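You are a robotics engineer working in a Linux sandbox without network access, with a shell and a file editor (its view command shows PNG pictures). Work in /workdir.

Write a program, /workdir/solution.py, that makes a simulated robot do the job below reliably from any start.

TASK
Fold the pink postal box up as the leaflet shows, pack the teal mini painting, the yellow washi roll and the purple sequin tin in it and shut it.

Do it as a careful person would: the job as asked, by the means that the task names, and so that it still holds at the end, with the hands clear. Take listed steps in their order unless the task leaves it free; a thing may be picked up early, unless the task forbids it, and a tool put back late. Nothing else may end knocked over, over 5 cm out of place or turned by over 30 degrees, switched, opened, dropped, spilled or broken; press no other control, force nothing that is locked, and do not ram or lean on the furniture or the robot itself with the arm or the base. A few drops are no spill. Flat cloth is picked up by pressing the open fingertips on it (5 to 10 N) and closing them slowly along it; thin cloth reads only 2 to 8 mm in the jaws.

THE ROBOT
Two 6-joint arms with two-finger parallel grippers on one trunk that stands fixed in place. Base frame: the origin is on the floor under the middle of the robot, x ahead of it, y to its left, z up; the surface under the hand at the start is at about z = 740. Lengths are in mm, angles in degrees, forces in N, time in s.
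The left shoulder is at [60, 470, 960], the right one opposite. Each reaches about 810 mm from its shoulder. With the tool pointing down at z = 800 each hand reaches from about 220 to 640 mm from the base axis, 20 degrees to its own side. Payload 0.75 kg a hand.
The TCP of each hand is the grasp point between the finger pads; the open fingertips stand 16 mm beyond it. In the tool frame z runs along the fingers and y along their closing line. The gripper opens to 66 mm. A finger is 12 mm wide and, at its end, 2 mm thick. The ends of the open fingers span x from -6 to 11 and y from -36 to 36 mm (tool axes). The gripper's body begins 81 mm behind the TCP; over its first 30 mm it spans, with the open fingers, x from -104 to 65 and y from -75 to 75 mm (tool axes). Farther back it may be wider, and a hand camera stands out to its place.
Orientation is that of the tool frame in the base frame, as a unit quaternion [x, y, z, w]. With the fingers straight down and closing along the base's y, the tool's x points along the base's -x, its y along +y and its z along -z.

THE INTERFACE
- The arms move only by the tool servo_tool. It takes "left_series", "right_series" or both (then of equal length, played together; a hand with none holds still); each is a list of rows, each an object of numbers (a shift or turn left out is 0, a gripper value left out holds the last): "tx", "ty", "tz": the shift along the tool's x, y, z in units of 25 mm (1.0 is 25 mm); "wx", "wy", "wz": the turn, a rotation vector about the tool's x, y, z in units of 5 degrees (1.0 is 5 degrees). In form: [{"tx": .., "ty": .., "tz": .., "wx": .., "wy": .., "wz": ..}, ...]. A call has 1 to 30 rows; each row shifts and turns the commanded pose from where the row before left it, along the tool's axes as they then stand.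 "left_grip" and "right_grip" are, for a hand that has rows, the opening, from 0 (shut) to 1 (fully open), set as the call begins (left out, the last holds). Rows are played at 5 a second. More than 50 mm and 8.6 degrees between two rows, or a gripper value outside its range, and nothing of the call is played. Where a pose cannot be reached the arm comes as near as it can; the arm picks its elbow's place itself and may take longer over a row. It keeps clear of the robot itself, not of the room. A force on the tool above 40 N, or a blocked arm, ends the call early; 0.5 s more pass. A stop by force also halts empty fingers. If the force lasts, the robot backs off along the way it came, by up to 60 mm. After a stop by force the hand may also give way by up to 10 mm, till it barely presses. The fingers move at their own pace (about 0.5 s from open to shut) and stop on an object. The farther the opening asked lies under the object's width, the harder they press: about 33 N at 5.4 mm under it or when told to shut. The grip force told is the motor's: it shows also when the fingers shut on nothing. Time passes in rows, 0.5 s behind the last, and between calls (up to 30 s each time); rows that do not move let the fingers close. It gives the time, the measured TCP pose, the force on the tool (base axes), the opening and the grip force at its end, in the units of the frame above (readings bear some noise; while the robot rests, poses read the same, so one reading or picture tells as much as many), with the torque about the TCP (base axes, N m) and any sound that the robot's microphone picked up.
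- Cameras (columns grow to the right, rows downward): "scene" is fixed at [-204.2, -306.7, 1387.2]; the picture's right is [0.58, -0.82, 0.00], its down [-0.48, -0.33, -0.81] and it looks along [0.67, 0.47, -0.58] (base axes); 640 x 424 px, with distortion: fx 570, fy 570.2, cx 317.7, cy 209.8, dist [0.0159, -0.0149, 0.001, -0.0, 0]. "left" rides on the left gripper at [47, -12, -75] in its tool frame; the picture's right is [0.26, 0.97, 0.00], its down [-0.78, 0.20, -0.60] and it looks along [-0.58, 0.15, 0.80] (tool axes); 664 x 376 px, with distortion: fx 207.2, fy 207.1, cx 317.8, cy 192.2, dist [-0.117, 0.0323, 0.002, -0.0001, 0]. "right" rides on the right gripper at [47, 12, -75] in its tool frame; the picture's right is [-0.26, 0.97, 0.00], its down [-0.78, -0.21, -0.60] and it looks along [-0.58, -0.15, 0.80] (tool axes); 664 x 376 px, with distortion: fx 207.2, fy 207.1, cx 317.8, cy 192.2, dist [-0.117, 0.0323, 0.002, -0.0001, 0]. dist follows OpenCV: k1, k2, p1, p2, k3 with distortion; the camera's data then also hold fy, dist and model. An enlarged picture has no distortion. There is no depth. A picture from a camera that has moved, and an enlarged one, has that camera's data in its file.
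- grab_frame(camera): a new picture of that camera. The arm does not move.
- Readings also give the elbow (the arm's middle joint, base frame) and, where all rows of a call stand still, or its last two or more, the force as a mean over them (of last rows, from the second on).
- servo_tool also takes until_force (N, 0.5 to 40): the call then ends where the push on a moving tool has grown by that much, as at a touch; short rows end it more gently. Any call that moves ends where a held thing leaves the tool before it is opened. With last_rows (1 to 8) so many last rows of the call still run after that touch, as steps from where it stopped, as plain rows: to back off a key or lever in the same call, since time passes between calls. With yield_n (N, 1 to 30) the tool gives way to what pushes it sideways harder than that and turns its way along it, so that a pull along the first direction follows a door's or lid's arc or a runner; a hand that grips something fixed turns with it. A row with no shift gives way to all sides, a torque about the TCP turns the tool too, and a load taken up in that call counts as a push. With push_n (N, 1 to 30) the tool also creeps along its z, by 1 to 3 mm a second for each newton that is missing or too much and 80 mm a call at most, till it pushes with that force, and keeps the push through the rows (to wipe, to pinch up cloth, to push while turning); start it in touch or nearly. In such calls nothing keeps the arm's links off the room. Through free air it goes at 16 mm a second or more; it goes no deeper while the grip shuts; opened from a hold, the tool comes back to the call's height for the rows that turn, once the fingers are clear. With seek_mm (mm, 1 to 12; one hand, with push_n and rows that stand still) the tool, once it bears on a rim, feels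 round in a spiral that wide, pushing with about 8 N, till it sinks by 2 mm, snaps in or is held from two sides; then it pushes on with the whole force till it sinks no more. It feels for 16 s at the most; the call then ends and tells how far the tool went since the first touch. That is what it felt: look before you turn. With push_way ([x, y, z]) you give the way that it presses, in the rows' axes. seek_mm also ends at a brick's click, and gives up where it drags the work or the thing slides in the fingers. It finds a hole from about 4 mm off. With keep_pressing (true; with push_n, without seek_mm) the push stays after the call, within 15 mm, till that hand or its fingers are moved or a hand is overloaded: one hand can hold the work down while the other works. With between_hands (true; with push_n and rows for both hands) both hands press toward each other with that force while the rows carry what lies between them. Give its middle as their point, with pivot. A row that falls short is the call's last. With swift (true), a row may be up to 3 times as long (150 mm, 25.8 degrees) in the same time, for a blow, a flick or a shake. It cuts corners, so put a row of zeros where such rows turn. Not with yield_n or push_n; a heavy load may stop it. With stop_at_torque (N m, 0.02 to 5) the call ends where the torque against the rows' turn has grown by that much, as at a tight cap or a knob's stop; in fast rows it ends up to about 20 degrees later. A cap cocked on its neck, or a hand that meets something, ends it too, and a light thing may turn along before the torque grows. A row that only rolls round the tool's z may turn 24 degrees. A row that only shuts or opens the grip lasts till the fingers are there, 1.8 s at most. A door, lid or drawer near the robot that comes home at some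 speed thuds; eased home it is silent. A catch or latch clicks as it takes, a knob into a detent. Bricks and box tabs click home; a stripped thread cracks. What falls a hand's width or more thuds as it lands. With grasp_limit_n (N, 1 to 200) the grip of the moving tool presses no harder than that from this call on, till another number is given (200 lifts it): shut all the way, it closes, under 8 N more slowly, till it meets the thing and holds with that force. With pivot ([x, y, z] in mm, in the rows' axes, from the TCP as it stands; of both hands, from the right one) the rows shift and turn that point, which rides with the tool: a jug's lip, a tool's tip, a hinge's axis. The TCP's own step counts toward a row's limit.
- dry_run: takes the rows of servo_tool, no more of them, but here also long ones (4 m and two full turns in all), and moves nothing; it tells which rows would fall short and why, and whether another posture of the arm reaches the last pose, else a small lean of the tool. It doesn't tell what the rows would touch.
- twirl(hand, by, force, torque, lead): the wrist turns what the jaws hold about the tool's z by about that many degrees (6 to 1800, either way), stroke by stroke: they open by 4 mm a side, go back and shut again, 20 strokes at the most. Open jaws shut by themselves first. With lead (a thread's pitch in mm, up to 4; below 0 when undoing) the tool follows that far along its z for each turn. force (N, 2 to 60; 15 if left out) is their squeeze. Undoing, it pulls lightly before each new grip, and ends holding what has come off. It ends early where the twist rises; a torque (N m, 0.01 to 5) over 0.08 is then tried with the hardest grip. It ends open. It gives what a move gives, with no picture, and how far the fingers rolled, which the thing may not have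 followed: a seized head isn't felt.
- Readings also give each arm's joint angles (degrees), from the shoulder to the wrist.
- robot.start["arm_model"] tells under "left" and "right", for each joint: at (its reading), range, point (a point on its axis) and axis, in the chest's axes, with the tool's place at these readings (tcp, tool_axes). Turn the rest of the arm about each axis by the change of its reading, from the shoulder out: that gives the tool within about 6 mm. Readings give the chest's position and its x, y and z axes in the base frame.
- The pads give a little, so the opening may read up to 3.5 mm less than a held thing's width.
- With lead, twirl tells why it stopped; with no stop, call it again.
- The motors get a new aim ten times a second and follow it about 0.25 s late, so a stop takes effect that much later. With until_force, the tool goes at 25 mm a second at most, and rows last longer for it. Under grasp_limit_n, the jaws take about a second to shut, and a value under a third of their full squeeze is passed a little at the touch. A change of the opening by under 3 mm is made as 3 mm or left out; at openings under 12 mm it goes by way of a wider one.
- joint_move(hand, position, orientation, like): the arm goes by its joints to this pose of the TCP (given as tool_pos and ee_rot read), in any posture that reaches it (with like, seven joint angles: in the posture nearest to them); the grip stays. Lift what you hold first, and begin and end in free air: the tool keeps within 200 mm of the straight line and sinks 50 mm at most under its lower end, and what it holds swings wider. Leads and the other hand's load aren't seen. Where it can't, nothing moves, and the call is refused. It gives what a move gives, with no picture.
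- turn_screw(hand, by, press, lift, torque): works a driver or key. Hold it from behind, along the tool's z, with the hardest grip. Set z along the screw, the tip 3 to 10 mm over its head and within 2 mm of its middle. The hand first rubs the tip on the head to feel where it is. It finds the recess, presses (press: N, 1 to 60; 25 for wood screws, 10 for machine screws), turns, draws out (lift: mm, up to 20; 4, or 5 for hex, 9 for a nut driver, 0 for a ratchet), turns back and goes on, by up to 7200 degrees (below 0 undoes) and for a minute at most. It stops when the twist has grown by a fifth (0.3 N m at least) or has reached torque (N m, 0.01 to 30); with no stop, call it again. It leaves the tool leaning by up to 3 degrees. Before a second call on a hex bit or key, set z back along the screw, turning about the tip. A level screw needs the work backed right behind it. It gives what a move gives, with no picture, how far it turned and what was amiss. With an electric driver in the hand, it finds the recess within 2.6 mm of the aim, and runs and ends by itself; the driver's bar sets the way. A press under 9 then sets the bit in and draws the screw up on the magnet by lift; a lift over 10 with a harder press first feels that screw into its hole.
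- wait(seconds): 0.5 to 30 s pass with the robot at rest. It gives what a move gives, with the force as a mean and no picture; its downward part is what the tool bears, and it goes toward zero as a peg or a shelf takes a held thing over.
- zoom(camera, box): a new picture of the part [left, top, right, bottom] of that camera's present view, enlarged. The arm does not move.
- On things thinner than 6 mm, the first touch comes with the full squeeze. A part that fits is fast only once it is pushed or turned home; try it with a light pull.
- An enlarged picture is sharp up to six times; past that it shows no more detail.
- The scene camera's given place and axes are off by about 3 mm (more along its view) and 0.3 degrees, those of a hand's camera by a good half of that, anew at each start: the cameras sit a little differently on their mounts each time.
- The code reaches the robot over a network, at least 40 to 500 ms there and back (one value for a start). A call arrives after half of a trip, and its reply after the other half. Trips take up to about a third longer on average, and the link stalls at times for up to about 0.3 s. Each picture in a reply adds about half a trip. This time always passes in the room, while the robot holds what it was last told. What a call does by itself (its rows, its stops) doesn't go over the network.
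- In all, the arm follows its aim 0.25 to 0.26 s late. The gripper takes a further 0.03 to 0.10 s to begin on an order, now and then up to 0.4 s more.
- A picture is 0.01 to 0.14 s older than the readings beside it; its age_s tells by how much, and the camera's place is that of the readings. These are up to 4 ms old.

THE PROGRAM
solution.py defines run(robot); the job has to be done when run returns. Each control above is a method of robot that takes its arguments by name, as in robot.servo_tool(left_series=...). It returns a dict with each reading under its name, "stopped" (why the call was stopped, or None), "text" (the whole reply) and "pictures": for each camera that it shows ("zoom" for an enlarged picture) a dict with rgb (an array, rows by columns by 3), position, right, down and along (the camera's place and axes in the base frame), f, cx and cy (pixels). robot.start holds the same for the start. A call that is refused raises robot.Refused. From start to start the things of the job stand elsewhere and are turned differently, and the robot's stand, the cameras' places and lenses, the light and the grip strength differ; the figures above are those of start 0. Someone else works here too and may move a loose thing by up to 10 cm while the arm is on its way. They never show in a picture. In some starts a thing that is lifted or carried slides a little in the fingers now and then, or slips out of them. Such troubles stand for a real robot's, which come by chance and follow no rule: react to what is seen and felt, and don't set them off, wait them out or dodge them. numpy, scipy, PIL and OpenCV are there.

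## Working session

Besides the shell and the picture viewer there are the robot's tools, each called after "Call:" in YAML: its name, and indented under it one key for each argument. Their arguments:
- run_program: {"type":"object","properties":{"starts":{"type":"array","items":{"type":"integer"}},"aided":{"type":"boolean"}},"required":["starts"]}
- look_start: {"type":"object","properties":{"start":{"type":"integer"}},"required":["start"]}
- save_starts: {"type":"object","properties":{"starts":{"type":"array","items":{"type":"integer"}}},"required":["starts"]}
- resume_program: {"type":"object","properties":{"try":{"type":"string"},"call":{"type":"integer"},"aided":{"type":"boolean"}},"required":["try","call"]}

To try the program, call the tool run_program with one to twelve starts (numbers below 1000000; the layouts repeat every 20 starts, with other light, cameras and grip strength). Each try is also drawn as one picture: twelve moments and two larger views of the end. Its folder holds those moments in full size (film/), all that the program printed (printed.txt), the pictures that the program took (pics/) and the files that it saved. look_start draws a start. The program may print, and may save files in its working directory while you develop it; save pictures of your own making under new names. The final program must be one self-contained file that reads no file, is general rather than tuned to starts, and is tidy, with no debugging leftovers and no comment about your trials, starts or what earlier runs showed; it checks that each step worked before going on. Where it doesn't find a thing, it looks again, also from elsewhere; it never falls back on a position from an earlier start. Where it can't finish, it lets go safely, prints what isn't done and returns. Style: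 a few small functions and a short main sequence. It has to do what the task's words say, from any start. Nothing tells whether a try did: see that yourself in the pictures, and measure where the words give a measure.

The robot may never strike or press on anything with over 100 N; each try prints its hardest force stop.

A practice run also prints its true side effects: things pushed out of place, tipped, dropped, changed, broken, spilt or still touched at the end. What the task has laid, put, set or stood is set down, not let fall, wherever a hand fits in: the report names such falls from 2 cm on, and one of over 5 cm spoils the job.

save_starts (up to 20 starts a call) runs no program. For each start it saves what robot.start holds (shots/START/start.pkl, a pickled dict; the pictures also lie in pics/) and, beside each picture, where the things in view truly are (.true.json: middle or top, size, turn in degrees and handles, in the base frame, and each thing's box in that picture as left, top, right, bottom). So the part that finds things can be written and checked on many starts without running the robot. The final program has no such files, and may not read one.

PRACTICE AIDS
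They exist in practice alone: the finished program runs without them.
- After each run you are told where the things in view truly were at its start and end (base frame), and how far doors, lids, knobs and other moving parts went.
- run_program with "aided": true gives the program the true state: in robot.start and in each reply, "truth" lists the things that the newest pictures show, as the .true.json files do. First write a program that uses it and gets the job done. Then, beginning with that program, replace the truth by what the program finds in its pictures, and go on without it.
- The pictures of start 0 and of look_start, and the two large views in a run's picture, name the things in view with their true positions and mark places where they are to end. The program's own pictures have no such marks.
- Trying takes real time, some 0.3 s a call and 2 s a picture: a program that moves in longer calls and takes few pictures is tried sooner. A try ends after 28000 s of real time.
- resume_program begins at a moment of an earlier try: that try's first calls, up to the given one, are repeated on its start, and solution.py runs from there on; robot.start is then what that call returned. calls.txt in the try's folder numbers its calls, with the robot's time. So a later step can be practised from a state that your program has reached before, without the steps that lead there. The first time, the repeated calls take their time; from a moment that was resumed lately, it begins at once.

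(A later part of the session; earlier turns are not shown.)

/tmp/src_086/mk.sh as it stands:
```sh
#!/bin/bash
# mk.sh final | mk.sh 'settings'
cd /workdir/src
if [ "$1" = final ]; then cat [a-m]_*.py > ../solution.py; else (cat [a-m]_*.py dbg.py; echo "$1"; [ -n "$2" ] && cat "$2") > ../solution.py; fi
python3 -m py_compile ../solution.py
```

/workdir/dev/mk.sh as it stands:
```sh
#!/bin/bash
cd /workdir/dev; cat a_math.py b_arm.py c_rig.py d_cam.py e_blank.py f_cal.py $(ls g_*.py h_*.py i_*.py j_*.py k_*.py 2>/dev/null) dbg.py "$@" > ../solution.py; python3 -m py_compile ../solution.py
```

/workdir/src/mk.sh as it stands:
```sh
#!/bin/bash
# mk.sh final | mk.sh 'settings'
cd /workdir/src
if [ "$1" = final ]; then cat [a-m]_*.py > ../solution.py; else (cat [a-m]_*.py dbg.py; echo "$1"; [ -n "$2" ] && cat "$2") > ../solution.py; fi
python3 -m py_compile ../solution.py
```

```bash
cd /workdir/src && cat h_tray.py i_lid.py
```

```text
# ---------------------------------------------------------------- the tray

def check_fold(rig, name, least):
    if rig.box.angles[name] < least:
        raise Failed("the %s does not stay up" % name)


def take(rig, hand, pose, height, what, thickness=CARD, width=OPEN):
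    """Comes along a panel to a pose and pinches it there."""
    rig.travel(hand, drawn_back(pose, 50), height, width=width, grasp_limit_n=FIRM)
    rig.move(hand, pose)
    rig.grip(hand, 0)
    rig.check_width(hand, thickness / 4, thickness + 4, what)


def release(rig, hand, width=16):
    rig.grip(hand, width)
    rig.move(hand, drawn_back(rig.pose(hand), 55))


def hold_down(rig, pose, press, width=OPEN):
    """Sets the right fingertips down and leaves them pressing."""
    rig.travel("right", raised(pose, 8), 860, width=width)
    rig.follow("right", [raised(pose, 3), pose, pose], press=[0, press / 2, press])


def side_pose(box, side, along, out, up, rock, finger=0):
    """The left hand across a side's crease, rocked outward, with a point of its jaws out from the crease and up."""
    s = SIGN[side]
    return box.pose((s * (71.5 + out), along, up), closing(X, s * rock), (0, s * finger, 0))


def lift_side(rig, side):
    """Clamps a flat side between a fingertip at its edge and one at its crease, and rocks it off the board."""
    arm, box, s = rig.arms["left"], rig.box, SIGN[side]

    def pose(*place):
        return side_pose(box, side, 78, *place)

    def fingertip(outer):
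        tip, R = rig.pose("left")
        x, _, z = box.local(tip + s * outer * arm.width / 2 * R[:, 1])
        return s * x - 71.5, z

    rig.travel("left", pose(72, 8, -6, 33), 840, width=OPEN)
    rig.follow("left", [pose(72, up, -6, 33) for up in (5, 2, 0, -1)], press=[0, 0, 0, 1])
    board = fingertip(1)[1]
    rig.follow("left", [pose(out, board, -6, 33) for out in np.linspace(71, 62, 7)], press=2, way=-Z - 2 * s * X)
    out, card = fingertip(-1)[0] - 0.3, board + CARD
    rig.follow("left", [pose(out, card + up, rock, -33) for rock, up in ((-4.5, 2.2), (-3, 0.5), (-2, 0), (-2, 0))],
               press=[2, 2, 5, 9])
    out = fingertip(-1)[0]
    rig.follow("left", [pose(out, card, -2, -32.5)] * 3, width=0, grasp_limit_n=7, press=9)
    rocks = glide(-2, 10, count=7) + glide(10, 55, count=16)
    with contextlib.suppress(Failed):
        rig.follow("left", [pose(out, card + 2 * sin(rock), rock, -arm.width / 2) for rock in rocks],
                   press=np.interp(rocks, (20, 38), (9, 3)))
        rig.grip("left", 0, grasp_limit_n=20)
    rig.follow("left", [pose(out, card + 2, rock, -33) for rock in (55, 55, 50, 45, 40)], width=OPEN, grasp_limit_n=FIRM)
    rig.follow("left", [pose(out - inward, card + up, 38, -33) for inward, up in ((0, 4), (1, 7), (2, 10), (6, 16), (13, 24), (21, 35))])
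    rig.box = box.folded({side + " side": 24})


def pull_side_up(rig, side):
    """Clamps a lifted side by its edge and draws that up; returns how far from its crease it is then pinched."""
    first = rig.box.angles[side + " side"]
    depth = min(70 * sin(first) - 4.5, 24)

    def clamped(gap):
        out, up = 70 * unit((gap, depth))
        return side_pose(rig.box, side, 20, out, CARD / 2 + up - depth, 0, gap / 2)

    over = side_pose(rig.box, side, 20, 70 * cos(first) + 6, 70 * sin(first) + 2.5 - depth, 0, 33)
    rig.travel("left", over, 840, width=OPEN)
    rig.follow("left", [raised(over, -1)] * 4, width=0, grasp_limit_n=15)
    gap = depth * cos(first) / sin(first)
    rig.follow("left", [clamped(rest) for rest in glide(gap, gap * 0.45, count=24)], slips=2)
    rig.follow("left", [clamped(rest) for rest in glide(gap * 0.45, 0, count=12)], width=0, grasp_limit_n=FIRM, slips=2)
    rig.check_width("left", 0.8, 6, "the %s side" % side)
    return 70 - depth


def raise_side(rig, side):
    """Pinches a lifted side, slides the box by it to where both hands reach well, and bends it over."""
    def held(angle):
        return side_pose(rig.box, side, 20, radius * cos(angle), CARD / 2 + radius * sin(angle), angle - 90)

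    radius, (x, y) = pull_side_up(rig, side), rig.home.spot[:2]
    lifted = raised(held(90), 4)
    rig.box = rig.box.moved(np.clip(400, x - 38, max(x, 392)), np.clip(y, 240, 270))
    rig.move("left", lifted, raised(held(90), 4), step=10)
    rig.follow("left", [raised(held(angle), 2) for angle in glide(90, 135, 78, count=10)])
    rig.follow("left", [drawn_back(held(78), back) for back in (0, 0, 15, 35, 55)], width=30)
    rig.box = rig.box.folded({side + " side": 66})


def start_side(rig, side):
    name = side + " side"
    look_over(rig, name)
    for _ in range(3):
        if rig.box.angles[name] < 15:
            lift_side(rig, side)
            look_over(rig, name)
    check_fold(rig, name, 15)
    if rig.box.angles[name] < 55:
        raise_side(rig, side)


def hold_front(rig):
    poses = [rig.box.pose((0, -190, CARD), closing(X, 0, tilt)) for tilt in (29, 34, 38)]
    pose = next((p for p in poses if rig.arms["right"].margin([p]) > 12), poses[-1])
    if np.linalg.norm(rig.pose("right")[0] - pose[0]) > 15:
        hold_down(rig, pose, 11)


def crease_side(rig, side):
    """Pushes a half raised side far over with the shut fingers, so that it springs back to upright."""
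    name, s = side + " side", SIGN[side]
    ears = {side + " front ear": -12, side + " back ear": -12}

    def push(angle):
        return rig.box.folded({name: angle}).pose((s * 129.5, -20, 0), closing(X, -s * 10), name=name)

    look_over(rig, name)
    over = 154 + 3 * s
    for _ in range(3):
        first = rig.box.angles[name] - 18
        hold_front(rig)
        rig.travel("left", push(first), 855, width=0)
        rig.follow("left", [push(angle) for angle in glide(first, over - 9, count=16) + glide(over - 9, over, count=4)])
        rig.wait(22)
        rig.follow("left", [push(angle) for angle in glide(over, 68, count=14)])
        rig.box = rig.box.folded({name: 89, **ears})
        look_over(rig, name, *ears)
        if rig.box.angles[name] > 86.5:
            return
        over = min(162, over + (89 - rig.box.angles[name]))
    check_fold(rig, name, 83)


def fold_ear(rig, side, end):
    """Pinches an ear from above and turns it far in, so that it springs back to square."""
    name, s = "%s %s ear" % (side, end), SIGN[side]
    over, seconds = (158, 2) if end == "front" else (160, 15)

    def held(angle, face, wall=90):
        return rig.box.folded({side + " side": wall, name: angle}).pinch(name, (121 * s, 108 * SIGN[end]), -s * X, face)

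    look_over(rig, name)
    hold_front(rig)
    first, rest = rig.box.angles[name], 0.6 * over - 6
    angles = glide(first, over, count=20)
    face = max((1, -1), key=lambda face: rig.arms["left"].margin([held(angle, face) for angle in angles]))
    rig.travel("left", (held(first, face, rig.box.angles[side + " side"])[0], held(first, face)[1]), 855, width=36)
    rig.follow("left", [held(first, face)] * 3, width=0, grasp_limit_n=FIRM)
    rig.check_width("left", 0.8, 6, "the " + name)
    rig.follow("left", [held(angle, face) for angle in angles])
    rig.wait(seconds)
    rig.check_width("left", 0.8, 6, "the " + name)
    rig.follow("left", [held(angle, face) for angle in glide(over, rest, count=9)])
    rig.follow("left", [raised(held(rest, face), up) for up in (0, 0, 15, 35, 55)], width=24)
    rig.box = rig.box.folded({name: rest})
    look_over(rig, name)
    check_fold(rig, name, 60)


# ----------------------------------------------------------- the front wall

FRONT = ("front", "top", "inner")
LATCHED = {"front": 89.6, "top": 81, "inner": 98, "near side": 89, "far side": 89, "near front ear": 90, "far front ear": 90}


def side_grip(box, wall=89):
    return box.folded({"far side": wall}).pinch("far side", (123, 28), (-cos(32), -sin(32), 0))


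def take_far_side(rig):
    take(rig, "left", side_grip(rig.box, rig.box.angles["far side"]), 855, "the far side", width=32)


def release_far_side(rig):
    rig.follow("left", [raised(side_grip(rig.box), 2)])
    rig.grip("left", 20)
    rig.move("left", raised(side_grip(rig.box), 12), raised(drawn_back(side_grip(rig.box), 45), 12), step=12)


def slide_box(rig, *spots):
    """Takes the box by its far side and slides it through these places."""
    take_far_side(rig)
    rig.move("left", *(side_grip(rig.box.moved(*spot)) for spot in spots), step=12)
    rig.box = rig.box.moved(*spots[-1])
    rig.check_width("left", 0.8, 6, "the far side")
    release_far_side(rig)


def under_front(box, wall, reach=55):
    """The right hand with its lower fingertip on the outer face of the inner wall, this far from its crease."""
    curl = min(wall / 5, 12)
    return box.folded({"front": wall, "top": curl, "inner": curl}).pose(
        (15, -143.5 - reach, 0), Rz(-wall / 5) @ closing(Y, 55 + wall / 5), (0, -22, 0), "inner")


def lift_front(rig):
    """The left hand tips the box up, so that the right one gets a finger under the front wall and swings it upright."""
    take_far_side(rig)
    rig.travel("right", raised(under_front(rig.box, 0, 110), 60), 830, width=44)
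    rig.move("left", raised(side_grip(rig.box), 55))
    rig.move("right", *(raised(under_front(rig.box, 0, reach), 22) for reach in (100, 55)))
    steps = [(s, rig.box.shifted(s * min(0, 235 - rig.box.spot[1]) * Y)) for s in np.linspace(0, 1, 11)]
    rig.play({"left": [raised(side_grip(box), 55 * (1 - s)) for s, box in steps],
              "right": [raised(under_front(box, 45 * s), 28 * (1 - s)) for s, box in steps]})
    rig.box = steps[-1][1].folded({"front": 48})
    rig.follow("left", [side_grip(rig.box)] * 2, press=6)
    rig.follow("right", [under_front(rig.box, wall) for wall in glide(45, 88, count=10)])
    rig.wait(3)
    rig.follow("right", [under_front(rig.box, *key) for key in glide((88, 55), (40, 55), (35, 115), count=6)])
    release_far_side(rig)
    rig.park("right")


def raise_front(rig):
    rig.park("right")
    look_over(rig, *FRONT)
    if rig.box.angles["front"] < 30:
        lift_front(rig)
        look_over(rig, *FRONT)
    check_fold(rig, "front", 30)


def curl_pose(box, wall, top, inner, reach, lean, width=OPEN):
    """The right hand with its leading fingertip on the outer face of the inner wall, this far from its crease."""
    return box.folded({"front": wall, "top": top, "inner": inner}).pose(
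        (10, -143.5 - reach, 0), closing(Y, lean, -22 * (1 - lean / 48)), (0, width / 2, 0), "inner")


def room_for(box, middles):
    """How far the nearest thing is from the box's footprint."""
    gaps = [np.inf]
    for name, middle in middles.items():
        x, y, _ = box.local(middle)
        gaps += [np.hypot(max(abs(x) - half, 0), max(front - y, 0)) - max(THINGS[name]) * 0.6
                 for half, front in ((76, -80), (130, 140))]
    return min(gaps)


def way_to_roll(rig):
    """A way for the box past the things to a place where the right hand reaches the front wall well."""
    middles, here = spot_things(rig, THINGS), rig.box.spot[:2]
    for x, y in sorted(grid(range(330, 431, 5), range(50, 151, 5)), key=lambda spot: np.hypot(spot[0] - 395, spot[1] - 65)):
        corner = x, max(y, here[1] - 20)
        boxes = [rig.box.moved(*spot) for spot in np.linspace(corner, (x, y), 12)]
        if (min(room_for(box, middles) for box in boxes) > 8
                and rig.arms["right"].margin([curl_pose(boxes[-1], 90, 90, 90, -20, 0, 0)]) > 10):
            return corner, (x, y)
    raise Failed("there is no room to roll the front wall in")


def bring_forward(rig):
    look_over(rig, *FRONT)
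    slide_box(rig, *way_to_roll(rig))


def curl_front(rig):
    """Pushes the raised front wall upright and its inner half over and down, between the right hand's jaws.

    The fingertip presses close to the two creases, so that the outer one is bent fully before the inner one gives.
    """
    def jaws(curl):
        return min(OPEN, 7 + 94 * cos(curl) + 3 * sin(curl))

    def closing_in(curl):
        wall = 87 + (curl - 52) * 3 / 38
        return curl_pose(box, wall, curl, curl, 47, 180 - wall - curl, jaws(curl))

    box = rig.box
    wall, curl = box.angles["front"] - 10, np.clip((box.angles["top"] + box.angles["inner"]) / 2, 0, 52)
    first, least = (wall, curl, curl, 59 - curl / 4, 50 - curl / 6), max(curl, 10)
    keys = (first, (86, least, least, 57, 48), (88, max(least, 50), least, 18, 44), (89, 108 - least, least + 14, 18, 36),
            (88, 57, 57, 47, 36))
    rig.travel("right", drawn_back(curl_pose(box, *first), 60), width=OPEN, grasp_limit_n=FIRM)
    rig.move("right", curl_pose(box, *first), step=12)
    rig.follow("right", [curl_pose(box, *key) for key in glide(*keys, count=10)], slips=3)
    for first, last in ((57, 60), (60, 68), (68, 76), (76, 83), (83, 90)):
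        rig.follow("right", [closing_in(curl) for curl in glide(first, last, count=3)], width=max(jaws(last), 20), slips=4)


def press_front(rig, y):
    """Presses on the doubled wall's top, harder and harder, till both tabs have clicked."""
    top = rig.box.pose((5, y, 73), closing(Y, 0, -22))
    rig.move("right", raised(top, 25), raised(top, 4), step=7, width=0)
    with contextlib.suppress(Failed):
        for force in range(10, 31, 4):
            if rig.heard.count("click") < 2:
                rig.follow("right", [top] * 3, press=[force - 4, force - 2, force])
    rig.move("right", raised(top, 40))


def latch_front(rig):
    """Squeezes the doubled wall, so that its tabs ride to their slots, and pushes it down till they click."""
    def low(reach):
        return curl_pose(rig.box, 90, 90, 90, reach, 0, 10)

    rig.heard = ""
    rig.follow("right", [low(reach) for reach in (47, 47, 53, 59, 61)], width=32, slips=3)
    rig.follow("right", [low(reach) for reach in (58, 56, 54, 53, 52, 52)], width=0, slips=3)
    if rig.arms["right"].width > 10:
        rig.follow("right", [low(reach) for reach in glide(52, 46)], slips=3)
    rig.check_width("right", 5, 13, "the doubled front wall")
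    y = rig.box.local(rig.pose("right")[0])[1] + 1
    for squeeze, deepest in ((9, 57), (9, 62), (14, 62)):
        if rig.heard.count("click") < 2:
            rig.follow("right", [low(reach) for reach in (52, 52, 48, 44, 40, 38, 38)], width=13, slips=3)
            rig.follow("right", [low(reach) for reach in [42] * 6 + glide(42, deepest, count=12)], width=0,
                       grasp_limit_n=squeeze, press=np.clip(np.arange(-5, 13) * 2, 0, squeeze + 3), slips=3)
    rig.follow("right", [low(56)] * 3, width=13, grasp_limit_n=FIRM, press=5, slips=3)
    rig.follow("right", [low(60)] * 2, width=24, slips=3)
    rig.move("right", drawn_back(low(58), 95))
    if rig.heard.count("click") < 2:
        press_front(rig, y)


def roll_front(rig):
    look_over(rig, *FRONT)
    if rig.box.angles["front"] < 82 or "click" not in rig.heard:
        take_far_side(rig)
        rig.follow("left", [side_grip(rig.box)] * 2, press=6)
        rig.box = rig.box.shifted(rig.pose("left")[0] - side_grip(rig.box)[0])
        if rig.box.angles["front"] < 82:
            curl_front(rig)
        else:
            rig.travel("right", curl_pose(rig.box, 90, 90, 90, 47, 0, 10), width=36)
        latch_front(rig)
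        release_far_side(rig)
        rig.park("right")
        rig.box = rig.box.folded(LATCHED)
        look_over(rig, "front")
    check_fold(rig, "front", 82)
    if "click" not in rig.heard:
        raise Failed("the front wall's tabs did not click")
    rig.box, rig.locked = rig.box.folded(LATCHED), LATCHED


# ----------------------------------------------------------------- the lid

LID = ("back", "lid", "flap")


def lid_swing(box):
    """How far the lid has come over: 0 lying open on the board, 180 shut."""
    return box.angles["back"] + box.angles["lid"]


def lid_height(box):
    """The room for a finger under the open lid's end."""
    return box.at((*PANELS["flap"][1], 0), "lid")[2] - BOARD_Z


def front_grip(box):
    return box.pinch("front", (0, -98, 5), (sin(19), cos(19), 0))


def front_stop(box, y=-61, z=73):
    return box.pose((0, y, z), closing(-X, 0, -66), (9, 0, 0))


def wing_grip(box, side, slant):
    s = SIGN[side]
    return box.pinch(side + " wing", (113 * s, 218), (-s * sin(slant), -cos(slant), 0), s)


def flap_grip(box):
    return box.pinch("flap", (0, 302), (-sin(12), -cos(12), 0), -1)


def take_front(rig, x, *loose):
    """The right hand takes the front wall and turns the box till its lid points at x, where the left one has room."""
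    if np.linalg.norm(rig.pose("right")[0] - front_grip(rig.box)[0]) > 20:
        look_over(rig, *loose)
        take(rig, "right", front_grip(rig.box), 840, "the front wall", 10, 36)
    wall = rig.box.at((0, -63, 0))
    yaw = np.clip((wall[0] - x) / 7.5, -10, 10)
    rig.box = Box((*(wall + Rz(yaw) @ V(0, 63, 0))[:2], yaw), rig.box.angles)
    rig.move("right", front_grip(rig.box), swing=1.5)
    look_over(rig, *loose)


def bend(rig, grips, angles, step):
    """Folds the box to these angles with the hands that hold it."""
    states = rig.box.toward(angles, step)
    rig.play({hand: [grip(box) for box in states] for hand, grip in grips.items()})
    rig.box = states[-1]


def tuck_ears(rig):
    """Nudges both back ears inward, so that the back wall does not catch on them."""
    def behind(y, z=46):
        return rig.box.pose((0, y, z), closing(X, 0, -28), (-6, 0, 0))

    rig.travel("left", behind(95, 70), 900, width=50)
    rig.move("left", behind(85), behind(55), behind(80), behind(100, 90), step=8)


def fold_back(rig):
    """The right hand tips the tray, so that the left one can take the lid by a wing and bring the back wall up."""
    def wing(box):
        return wing_grip(box, "near", 4)

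    take_front(rig, 410, "back")
    if rig.box.angles["back"] < 20:
        tuck_ears(rig)
        rig.travel("left", rig.box.pose((0, 190, 160), closing(X)))
        bend(rig, {"right": front_grip}, {"floor": 30}, 4)
        look(rig, "floor")
    take(rig, "left", wing(rig.box), 980, "the near wing")
    bend(rig, {"right": front_grip, "left": wing}, {"floor": 0, "back": 88, "lid": 4}, 4)
    rig.wait(5)
    bend(rig, {"left": wing}, {"back": 40, "lid": 0}, 4)
    release(rig, "left")
    look_over(rig, "back", "lid")
    check_fold(rig, "back", 20)


def fold_wing(rig, side):
    """Rolls a wing far over the lid, so that it springs back to square."""
    def wing(box):
        return wing_grip(box, side, 20)

    name = side + " wing"
    take_front(rig, 410 if side == "near" else min(390, rig.home.spot[0] + 15), "back", "lid", name)
    for over, seconds in ((158, 10), (162, 20), (165, 30)):
        take(rig, "left", wing(rig.box), 980, "the " + name)
        bend(rig, {"left": wing}, {"back": 32, "lid": 0}, 4)
        bend(rig, {"left": wing}, {name: over}, 7)
        rig.wait(seconds)
        bend(rig, {"left": wing}, {name: 92}, 8)
        release(rig, "left")
        look_over(rig, *LID, name)
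        if rig.box.angles[name] > 86:
            return
    raise Failed("the %s does not stay up" % name)


def bend_by_flap(rig, *folds):
    """Takes the flap, steeply enough to stay off the board, and goes through these angles of back wall, lid and flap."""
    rig.box = rig.box.folded({"flap": max(rig.box.angles["flap"], 30 - 2 * lid_swing(rig.box))})
    take(rig, "left", flap_grip(rig.box), 960, "the flap")
    for angles in folds:
        bend(rig, {"left": flap_grip}, dict(zip(LID, angles)), 4)
    release(rig, "left")


def fold_flap(rig):
    take_front(rig, 390, *LID)
    bend_by_flap(rig, (15, 10, 60), (3, 6, 137), (15, 10, 75), (22, 2, 70))
    release(rig, "right", 30)
    rig.park("right")
    look_over(rig, *LID)
    check_fold(rig, "flap", 35)


def bring_back(rig):
    """Slides the box back to the left, where it is packed and shut."""
    look_over(rig, "back")
    slide_box(rig, (np.clip(rig.home.spot[0], 360, 400), min(rig.home.spot[1] + 92, 220)))


def push_lid(rig, width, *keys, count=6):
    rig.follow("left", [lid_push(rig.box, width, *key) for key in glide(*keys, count=count)], width=width, slips=3)


def lid_push(box, width, back, lid, along, lean, gap=0):
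    """The left hand's rear fingertip on the outer face of the lid, this far from its crease."""
    return box.folded({"back": back, "lid": lid}).pose((0, 137.2 + along, -gap), closing(Y, -lean, -12),
                                                       (0, width / 2, 0), "lid")


def raise_lid(rig):
    """Gets under the lid, pushes the back wall upright, and strokes up the lid, which keeps that wall up."""
    back, lid = rig.box.angles["back"], rig.box.angles["lid"]
    gap = np.clip(lid_height(rig.box) - 20, 6, 15)
    behind, low = (back, lid, 156 - min(back + lid, 19), 55, gap), np.interp(lid, (10, 25), (42, 28))
    upright = 91, max(lid, 4), low, 68, 0
    rig.travel("left", lid_push(rig.box, 0, *behind), 960, width=0)
    push_lid(rig, 0, behind, (back, lid, 110, 55, gap), (max(back, 35), max(lid, 5), low + 28, 60, 5),
             (max(back, 76), max(lid, 6), low, 68, 0), upright, count=7)
    rig.wait(5)
    push_lid(rig, 0, upright, (91, max(lid, 16), 52, 60, 0), (91, max(lid, 32), 68, 50, 0), (91, 44, 85, 45, 0), count=5)


def tuck_flap(rig):
    """The rear finger lowers the lid while the front one draws the flap in behind the front wall."""
    push_lid(rig, OPEN, (91, 44, 85, 45), (91, 44, 88, 45), (90, 48, 93, 8))
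    push_lid(rig, 60, (90, 48, 93, 8), (89, 51, 85, 0), count=4)
    push_lid(rig, 52, (89, 51, 85, 0), (88, 54, 64, 0), (89, 62, 63, -3), (89, 71, 70, 0))
    if rig.pose("left")[0][2] > lid_push(rig.box, 52, 89, 71, 70, 0)[0][2] + 9:
        raise Failed("the flap did not go in")


def swing_lid(rig):
    """The left hand swings the lid over and tucks the flap in, while the right one holds the front wall down."""
    hold_down(rig, front_stop(rig.box), 12, 60)
    if lid_height(rig.box) < 33:
        bend_by_flap(rig, (25, 36, 72), (15, 10, 70))
        look_over(rig, *LID)
    if lid_swing(rig.box) < 40:
        tuck_ears(rig)
    raise_lid(rig)
    tuck_flap(rig)
    rig.move("right", front_stop(rig.box, -66, 80), front_stop(rig.box, -150, 100))
    push_lid(rig, OPEN, (89, 71, 70, 0), (90, 72, 70, 30), (90, 91.3, 85, 30), count=8)
    rig.box = rig.box.folded({"back": 89, "lid": 91, "flap": 89})
    rig.park("right")


def shut_lid(rig):
    look_over(rig, *LID)
    if lid_swing(rig.box) < 174:
        swing_lid(rig)
        look_over(rig, "lid")
    if lid_swing(rig.box) < 174:
        raise Failed("the lid is not down")
```

```bash
cd /workdir/src && cat j_pack.py m_main.py dbg.py
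```

```text
# ----------------------------------------------------------------- packing

# Where each thing is set down in the box, and the way that the jaws close there.
BERTHS = {"teal mini painting": (-22, 4, Y), "yellow washi roll": (-10, 29, X), "purple sequin tin": (38, 3, Y)}


def hand_room(rig, pose, others=()):
    """How far the open hand stays from the board, the leaflet behind it, the robot's deck, the tray and other things."""
    balls = hand_balls(pose, OPEN)
    centres, radii = balls[:, :3], balls[:, 3]
    x, _, z = rig.home.local(centres).T
    beside_tray = np.maximum(np.abs(rig.box.local(centres) - (0, 0, 37)) - (74, 68, 37), 0)
    gaps = [np.where(radii > 30, z, np.inf), (205 + 0.66 * z - x) * 0.83,
            np.maximum(centres[:, 0] - 185, centres[:, 2] - 835), np.linalg.norm(beside_tray, axis=1)]
    gaps += [np.linalg.norm(centres - middle, axis=1) - max(THINGS[name]) * 0.55 for name, middle in others]
    return np.min(gaps - radii)


def nearer_hand(middle):
    reach = {hand: np.linalg.norm((middle - SHOULDER[hand])[:2]) for hand in SHOULDER}
    return "left" if reach["left"] < max(560, reach["right"]) else "right"


def heading_to(hand, point):
    return np.degrees(np.arctan2(*(point[:2] - SHOULDER[hand][:2])[::-1]))


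def measure_thing(rig, hand, name, middle):
    """A thing's middle and yaw, from a view by the hand that will take it."""
    outward = heading_to(hand, middle)
    for tilt, swerve in sorted(grid(range(-24, 37, 12), range(-120, 121, 20)), key=lambda option: np.abs(option).sum()):
        pose = drawn_back((middle, pointing(outward, tilt, outward + swerve)), 110)
        if rig.arms[hand].margin([pose]) > 12 and hand_room(rig, pose) > 12:
            rig.travel(hand, pose, 920, width=OPEN)
            return fit_thing(rig.view(hand), name, middle)
    raise Failed("the %s is out of reach" % name)


def tip_height(R):
    """How far above a thing's base the fingertips take it, so that their corners stay off the board."""
    return max(4, 1 - 11 * R[2, 0], 1 + 6 * R[2, 0])


def best_grasp(rig, hand, name, place, others):
    """The most upright grasp of a thing that the hand reaches and has room for."""
    outward, best = heading_to(hand, place), (-np.inf, None)
    spins = range(0, 360, 15) if is_round(name) else (place[3] - 90, place[3] + 90)
    for tilt, spin in grid(range(-32, 53, 4), spins):
        R = pointing(outward, tilt, spin)
        pose = V(*place[:2] + 4 * R[:2, 2], place[2] - THING_HEIGHT / 2 + tip_height(R)), R
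        margin, room = rig.arms[hand].margin([pose, raised(pose, 50)]), hand_room(rig, pose, others)
        if margin > 8 and room > -5:
            best = max(best, (min(margin, 30) / 5 + min(room, 15) - abs(tilt) - 100 * abs(R[2, 1]), pose), key=lambda b: b[0])
    if best[1] is None:
        raise Failed("the %s cannot be grasped where it lies" % name)
    return best[1]


def aim_at(rig, hand, name, middle, others):
    """Hovers over a thing till two views in a row agree on where it lies; returns the grasp."""
    place = measure_thing(rig, hand, name, middle)
    for _ in range(3):
        grasp = best_grasp(rig, hand, name, place, others)
        rig.travel(hand, drawn_back(grasp, 60), 830)
        before, place = place, fit_thing(rig.view(hand), name, V(*place[:2], middle[2]))
        shift, spin = place[:3] - before[:3], 0 if is_round(name) else (place[3] - before[3] + 90) % 180 - 90
        if np.linalg.norm(shift) < 12 and abs(spin) < 10:
            return grasp[0] + shift, Rz(spin) @ grasp[1]
    raise Failed("the %s does not lie still" % name)


def set_down(rig, hand, name, goal):
    width = THINGS[name][0]
    rig.move(hand, raised(goal, 12))
    rig.check_width(hand, width - 10, width + 5, "the " + name)
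    rig.follow(hand, [raised(goal, 7), raised(goal, 3), goal, goal], press=[0, 0, 1, 3])
    rig.grip(hand, width + 6, grasp_limit_n=FIRM)
    rig.move(hand, raised(goal, 24), step=8)


def carry(rig, hand, name, grasp, goal, height):
    """Picks a thing up and sets it down with the hand at goal, or where it was if that fails."""
    width = THINGS[name][0]
    rig.move(hand, drawn_back(grasp, 25), grasp, step=10)
    rig.grip(hand, 0, grasp_limit_n=15)
    rig.check_width(hand, width - 10, width + 5, "the " + name)
    try:
        rig.travel(hand, (V(*goal[0][:2], height), goal[1]), height)
        held = drawn_back(rig.pose(hand), 4)[0]
        with contextlib.suppress(Failed):
            slid = (fit_thing(rig.view(hand), name, held)[:3] - held) @ goal[1][:, 0]
            goal = goal[0] - np.clip(slid, -12, 12) * goal[1][:, 0] * V(1, 1, 0), goal[1]
        set_down(rig, hand, name, goal)
    except Failed:
        if rig.reply[hand + "_grip_force"] > 5 and rig.arms[hand].width > width - 10:
            rig.travel(hand, raised(grasp, 20), height)
            set_down(rig, hand, name, grasp)
        raise


def handover_pose(rig, hand, grasp, others):
    """Where a hand can set a thing down, tilted as it took it, for the left hand to take it upright.

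    A place is preferred where the way to it and on to the box does not lead over other things.
    """
    def gap(points):
        return min([200] + [np.linalg.norm(points - middle, axis=-1).min() for _, middle in others])

    def room(pose):
        return min(rig.arms[hand].margin([pose, raised(pose, 50)]), hand_room(rig, pose, others),
                   rig.arms["left"].margin([raised((pose[0], closing(X)), 50)]), gap(pose[0]) - 70)

    def merit(pose):
        way = V(*glide(grasp[0], pose[0], rig.box.at((0, 0, 0)), count=20))
        return min(room(pose), 12), room(pose) + min(gap(way), 60)

    xs, z = range(max(280, int(rig.home.spot[0]) - 135), 470, 20), BOARD_Z + tip_height(grasp[1])
    pose = max(((V(x, y, z), Rz(spin) @ grasp[1]) for x, y, spin in grid(xs, range(-20, 81, 20), range(-30, 91, 30))), key=merit)
    if room(pose) < 0:
        raise Failed("there is no room to pass a thing on")
    return pose


def berth_pose(rig, name):
    x, y, way = BERTHS[name]
    return rig.box.pose((x, y, CARD + 4), closing(way))


def is_packed(rig, name):
    """Looks into the tray from above."""
    rig.travel("left", rig.box.pose((-65, 0, 150), closing(Y)), 900, width=OPEN)
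    middle = spot_thing(rig, [rig.view("left")], name)
    return middle is not None and np.all(np.abs(rig.box.local(middle)[:2]) < (65, 58))


def push_aside(rig, name):
    """Pushes a thing that has just been set down toward the front wall, to make room."""
    x, y, way = BERTHS[name]
    edge = THINGS[name][0] / 2 + 6
    rig.grip("left", 0)
    keys = (y + edge + 5, 30, 14), (y + edge + 5, 9, 14), (edge - 23, 9, 4), (edge - 17, 30, 4)
    rig.move("left", *(rig.box.pose((x, *point), closing(way, lean)) for *point, lean in keys), step=6)


def pack(rig, name):
    """Puts a thing into the box; one that the left hand cannot take upright is first brought nearer."""
    look_over(rig, "back")
    for passed_on in range(3):
        middles = spot_things(rig, [other for other in THINGS if other not in rig.packed])
        if name not in middles:
            raise Failed("the %s was not found" % name)
        middle, others = middles.pop(name), list(middles.items())
        if np.all(np.abs(rig.box.local(middle)[:2]) < (65, 58)):
            break
        hand = "left" if passed_on else nearer_hand(middle)
        grasp = aim_at(rig, hand, name, middle, others)
        if hand == "left" and grasp[1][2, 2] < -0.995:
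            carry(rig, hand, name, grasp, berth_pose(rig, name), BOARD_Z + 92)
            if name == "teal mini painting":
                push_aside(rig, name)
            break
        carry(rig, hand, name, grasp, handover_pose(rig, hand, grasp, others), BOARD_Z + 36)
        rig.park(hand, 830)
    if not is_packed(rig, name):
        raise Failed("the %s is not in the box" % name)
    rig.packed.add(name)


# ------------------------------------------------------------ main sequence

def let_go(rig):
    """Opens both hands a little, draws them back and takes them to their resting poses."""
    for hand, arm in rig.arms.items():
        for _ in range(3):
            with contextlib.suppress(Failed, rig.robot.Refused):
                if rig.pose(hand)[0][2] < 1000:
                    release(rig, hand, max(arm.width + 6, 24))
                rig.park(hand, 960, grasp_limit_n=FIRM)
                break


def attempt(rig, step, *details):
    """Runs a step, from a fresh look again where it fails; tells whether it worked."""
    for _ in range(4):
        try:
            step(rig, *details)
            return True
        except (Failed, rig.robot.Refused) as trouble:
            print("%s: %s" % (" ".join((step.__name__, *details)), trouble))
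            let_go(rig)
    return False


def start_sides(rig):
    for side in ("far", "near") if rig.home.spot[0] < 385 else ("near", "far"):
        start_side(rig, side)


STEPS = [(get_bearings,), (start_sides,), (crease_side, "near"), (crease_side, "far"),
         (fold_ear, "near", "front"), (fold_ear, "far", "front"), (fold_ear, "far", "back"), (fold_ear, "near", "back"),
         (raise_front,), (bring_forward,), (roll_front,), (fold_back,), (fold_wing, "near"), (fold_wing, "far"),
         (fold_flap,), (bring_back,), *((pack, name) for name in THINGS), (shut_lid,)]


def run(robot):
    rig = Rig(robot)
    for number, step in enumerate(STEPS):
        if not attempt(rig, *step):
            print("Not done:", ", ".join(" ".join((work.__name__, *details)) for work, *details in STEPS[number:]))
            return
    let_go(rig)
    print("The box is folded, packed and shut.")


# ======================================================== development hooks
import pickle, json, os, time, signal, sys, traceback
np.set_printoptions(precision=1, suppress=True, linewidth=200)
T0 = time.time(); FROM = None; UNTIL = 99; TRIES = 2; VERBOSE = False
def watchdog():
    def stop(*a): raise SystemExit("watchdog: 60 s of computing without a call")
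    try: signal.signal(signal.SIGVTALRM, stop); signal.setitimer(signal.ITIMER_VIRTUAL, 60)
    except ValueError: pass
TRUE_NAME = {"near side": "left side", "far side": "right side", "near front ear": "left front ear", "far front ear": "right front ear", "near back ear": "left back ear",
             "far back ear": "right back ear", "front": "front wall", "top": "wall top", "inner": "inner wall", "back": "back wall", "lid": "lid", "flap": "lid flap",
             "near wing": "left lid wing", "far wing": "right lid wing"}
SHORT = dict(zip(TRUE_NAME, "Sn Sf efn eff ebn ebf F T I B L fl wn wf".split()))
LOG = []
def log(*a, show=False):
    line = " ".join(map(str, a)); LOG.append(line)
    if show or VERBOSE: print(line)
class Spy:
    def __init__(s, robot, n=0, T=None):
        s.r = robot; s.n = n; s.T = T or {}; s.start = robot.start; s.Refused = robot.Refused; s.see(robot.start); s.last = {}
    def see(s, r):
        t = r.get("truth") or []; s.fresh = set()
        for t in (t if isinstance(t, list) else t.get("things", [])):
            k = t["name"].replace("pink postal box", "").strip() or "box"; s.T[k] = t; s.fresh.add(k)
        if "lid" in s.fresh and "back wall" not in s.fresh and "back wall" in s.T and s.T["box"]["tilt"] < 3:
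            d = np.array(s.T["lid"]["pivot"]) - s.T["box"]["centre"]; s.T["back wall"]["now"] = np.degrees(np.arctan2(d[2], np.hypot(*d[:2]) - 66.5)); s.fresh.add("back wall")
    def changes(s):
        if "box" not in s.T: return ""
        b = s.T["box"]; now = {"box": V(*b["centre"], b["yaw"], b["tilt"])}
        now.update({SHORT[k]: V(s.T[t]["now"]) for k, t in TRUE_NAME.items() if t in s.fresh})
        now.update({n.split()[-1]: V(*s.T[n]["centre"], s.T[n]["yaw"], s.T[n]["tilt"]) for n in THINGS if n in s.fresh})
        out = {k: v for k, v in now.items() if k not in s.last or np.abs(v - s.last[k]).max() > 1.9}; s.last.update(out)
        return " ".join("%s=%s" % (k, ",".join("%.0f" % a for a in v)) for k, v in out.items())
    def __getattr__(s, name):
        def call(**kw):
            s.n += 1
            if time.time() - T0 > 3300 or s.n > 2500: raise SystemExit("watchdog: too long")
            watchdog()
            r = getattr(s.r, name)(**kw); s.see(r)
            if name in ("grab_frame", "zoom"): return r
            f = [f for f in traceback.extract_stack()[:-1] if f.name not in ("play", "follow", "move", "grip", "wait", "swing", "bend", "release", "take", "travel", "hold_down", "park")][-1]
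            hands = [h for h in SHOULDER if h + "_series" in kw]; extra = ""
            for h in hands:
                extra += " %s w%.1f f%s" % (h[0].upper(), r[h + "_width"], ",".join("%.0f" % a for a in r[h + "_contact_force"]))
                if h in AIM:
                    a = copy.copy(s.rig.arms[h]); a.read(r); e = a.true_pose()[0] - AIM[h][0]
                    if 3 < np.abs(e).max() and len(kw[h + "_series"]) < 30: extra += " e" + ",".join("%.0f" % a for a in e)
            heard = [l for l in r["text"].split("\n") if l.startswith("heard")]
            log("[%d] %s:%d%s | %s" % (s.n, f.name, f.lineno, extra, s.changes()), *heard, *([r["stopped"][:70]] if r["stopped"] else []))
            return r
        return call
AIM = {}
_play = Rig.play
def play(self, paths, *a, **k):
    AIM.update({h: p[-1] for h, p in paths.items()}); return _play(self, paths, *a, **k)
Rig.play = play
def true_box(rig):
    sp = rig.robot; T = sp.T
    angles = {k: T[t]["now"] for k, t in TRUE_NAME.items() if t in T}
    if T["box"]["tilt"] > 8: angles["floor"] = T["box"]["tilt"]
    def res(x):
        b = Box(x, angles); r = list(b.at((0, 0, 1.5), "floor")[:2] - T["box"]["centre"][:2]) + [x[2] - T["box"]["yaw"]]
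        for k, t in TRUE_NAME.items():
            if t in sp.fresh and k in ("front", "top", "inner", "lid", "flap", "near side", "far side"):
                r += list(b.at((*PANELS[k][1], 1.5), k)[:2] - T[t]["pivot"][:2])
        return r
    x = least_squares(res, V(*T["box"]["centre"][:2], T["box"]["yaw"])).x
    if "true0" not in rig.__dict__: rig.true0 = x
    return Box((*to_own(rig, V(*x[:2], 0))[:2], x[2] + rig.home.spot[2] - rig.true0[2]), angles)
def to_own(rig, p): return rig.home.at(Box(rig.true0).local(V(*p)))
LOOKS = []
def thin(v):
    v = copy.copy(v); v.hidden = np.packbits(v.maps["card"] == 0); v.maps = None; v.rgb = cv2.imencode(".png", v.rgb)[1]; return v.__dict__
_fit_box = fit_box
def fit_box(views, box, loose):
    rig = RIG[0]; true = true_box(rig) if "box" in rig.robot.T else None
    LOOKS.append(dict(n=rig.robot.n, views=[thin(v) for v in views], box=(box.spot, box.angles), loose=loose, true=true and (true.spot, true.angles), fresh=rig.robot.fresh))
    got = _fit_box(views, box, loose)
    if true: log("[%d]   LOOK" % rig.robot.n, got.spot, "err", got.spot - true.spot, " ".join("%s=%.0f(%+.0f)" % (SHORT.get(k, k), a, a - true.angles[k]) for k, a in got.angles.items() if k in loose or abs(a - true.angles[k]) > 5))
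    else: log("[%d]   LOOK" % rig.robot.n, got.spot, " ".join("%s=%.0f" % (SHORT.get(k, k), got.angles[k]) for k in loose))
    return got
_fit_thing = fit_thing
def fit_thing(view, name, middle):
    views = [view]
    rig = RIG[0]; t = rig.robot.T.get(name); true = t and V(*to_own(rig, t["centre"]), t["yaw"])
    LOOKS.append(dict(n=rig.robot.n, views=[thin(v) for v in views], name=name, middle=middle, true=true))
    got = _fit_thing(view, name, middle)
    log("[%d]   THING" % rig.robot.n, name, got, *([] if not t else ["err", got[:3] - true[:3], round((got[3] - true[3] + 90) % 180 - 90)])); return got
_spot = spot_things
def spot_things(rig, names):
    got = _spot(rig, names); T = rig.robot.T
    log("[%d]   SPOT" % rig.robot.n, *("%s %s%s" % (n.split()[-1], m[:2], " err %s" % (m - to_own(rig, T[n]["centre"]))[:2] if n in T else "") for n, m in got.items())); return got
_cal = Arm.calibrate
def cal(self, s):
    r = _cal(self, s)
    if len(s) > 2: log("   CAL", self.name, len(s), "%.2f" % r, self.error[:6], self.error[18:21])
    return r
Arm.calibrate = cal
STATES = {}; RIG = [None]
def state_of(rig):
    pack_ = lambda v: ("box", v.spot, v.angles) if isinstance(v, Box) else v
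    return pickle.dumps({"arms": {h: dict(a.__dict__) for h, a in rig.arms.items()}, "n": rig.robot.n, "clock": rig.reply["clock"], "T": rig.robot.T, "scene": dict(rig.scene.__dict__, maps=None, rgb=rig.scene.rgb[..., :0]),
          "rig": {k: pack_(v) for k, v in rig.__dict__.items() if k not in ("arms", "robot", "reply", "scene")}})
def load(robot, run, step):
    st = pickle.loads(pickle.load(open("/workdir/runs/%s/states.pkl" % run, "rb"))[step])
    rig = Rig.__new__(Rig); rig.robot = Spy(robot, st["n"], st["T"]); rig.arms = {h: Arm(h) for h in SHOULDER}; rig.reply = robot.start; rig.heard = ''; rig.gains = {c: white_balance(cv2.imread('/workdir/runs/%s/pics/000_%s.png' % (run, c))[..., ::-1]) for c in ('scene', 'left', 'right')} if 'gains' not in st['rig'] else None
    for h, a in rig.arms.items(): a.__dict__.update(st["arms"][h])
    rig.__dict__.update({k: Box(*v[1:]) if isinstance(v, tuple) and v and isinstance(v[0], str) and v[0] == "box" else v for k, v in st["rig"].items()})
    rig.scene = View.__new__(View); rig.scene.__dict__.update(st["scene"]); rig.rest = {h: rig.rest_pose(h) for h in RESTS}
    return rig
SNAPS = []
def snap(rig, label="", hand=None, r=150):
    v = rig.picture(hand or "scene") if hand or not rig.box else rig.close_up(rig.box.at(grid((-r, r), (-r, r), (0, 120))))
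    im = np.ascontiguousarray(v.rgb[..., ::-1]); cv2.putText(im, "%d %s" % (rig.robot.n, label), (5, 22), 0, .7, (0, 255, 255), 2)
    SNAPS.append(cv2.resize(im, (480, 317), interpolation=cv2.INTER_AREA)); n = 3 if len(SNAPS) <= 9 else 4
    ims = SNAPS + [SNAPS[0] * 0] * (-len(SNAPS) % n)
    cv2.imwrite("sheet.png", np.vstack([np.hstack(ims[i:i + n]) for i in range(0, len(ims), n)]))
def which(robot):
    import glob
    now = {h: Arm(h) for h in SHOULDER}; best = []
    for a in now.values(): a.read(robot.start)
    for f in sorted(glob.glob("/workdir/runs/*/states.pkl"))[-150:]:
        if f.split("/")[-2] < "077": continue
        for k, st in pickle.load(open(f, "rb")).items():
            st = pickle.loads(st); best.append((round(sum(np.abs(st["arms"][h]["q"] - now[h].q).sum() for h in now) + (abs(st["clock"] - robot.start["clock"]) if "clock" in st else 0.3), 2), f.split("/")[-2], k))
    print("resume", sorted(best)[:2]); return min(best)[1:]
def run(robot):
    global FROM
    if FROM is None and robot.start["clock"] > 1: FROM = which(robot)
    rig = RIG[0] = load(robot, *FROM) if FROM else Rig(Spy(robot)); rig.robot.rig = rig; marks = []
    try:
        for k, (step, *details) in enumerate(STEPS):
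            if FROM and k < FROM[1]: continue
            STATES[k] = state_of(rig); marks.append("%d:%d" % (k, rig.robot.n))
            if k >= UNTIL: break
            log("STEP", k, step.__name__, *details, "call", rig.robot.n, "clock", rig.reply["clock"])
            for i in range(TRIES):
                try: step(rig, *details); break
                except (Failed, robot.Refused) as e:
                    f = [f for f in traceback.extract_tb(e.__traceback__) if f.name not in ("play", "follow", "move", "grip", "check_stop", "check_width", "run")]
                    log("FAILED [%d] step" % rig.robot.n, k, *details, "/".join("%s:%d" % (x.name, x.lineno) for x in f), str(e)[:110], show=True); snap(rig, step.__name__); snap(rig, "", "left"); snap(rig, "", "right")
                    if i + 1 < TRIES: let_go(rig)
            else: break
            if k == 0 and "box" in rig.robot.T: true_box(rig)
        else: let_go(rig); snap(rig, "end", r=110); log("DONE", show=True)
    except Exception: print("".join(l[:200] for l in traceback.format_exc().splitlines(True)[-9:] if "^^^" not in l))
    finally:
        pickle.dump(STATES, open("states.pkl", "wb")); pickle.dump(LOOKS, open("looks.pkl", "wb")); open("log.txt", "w").write("\n".join(LOG) + "\n")
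        print("steps", *marks, "END call", rig.robot.n, "real %.0f s" % (time.time() - T0))
```

```bash
cd /workdir/src && ./mk.sh 'TRIES=3' && tail -3 ../solution.py && df -h /workdir | tail -1 && ls ../runs | tail -3
```

```text
        pickle.dump(STATES, open("states.pkl", "wb")); pickle.dump(LOOKS, open("looks.pkl", "wb")); open("log.txt", "w").write("\n".join(LOG) + "\n")
        print("steps", *marks, "END call", rig.robot.n, "real %.0f s" % (time.time() - T0))
TRIES=3
/dev/vda        252G   11G   71G  13% /
094_start1035
094_start1037
094_start1039
```

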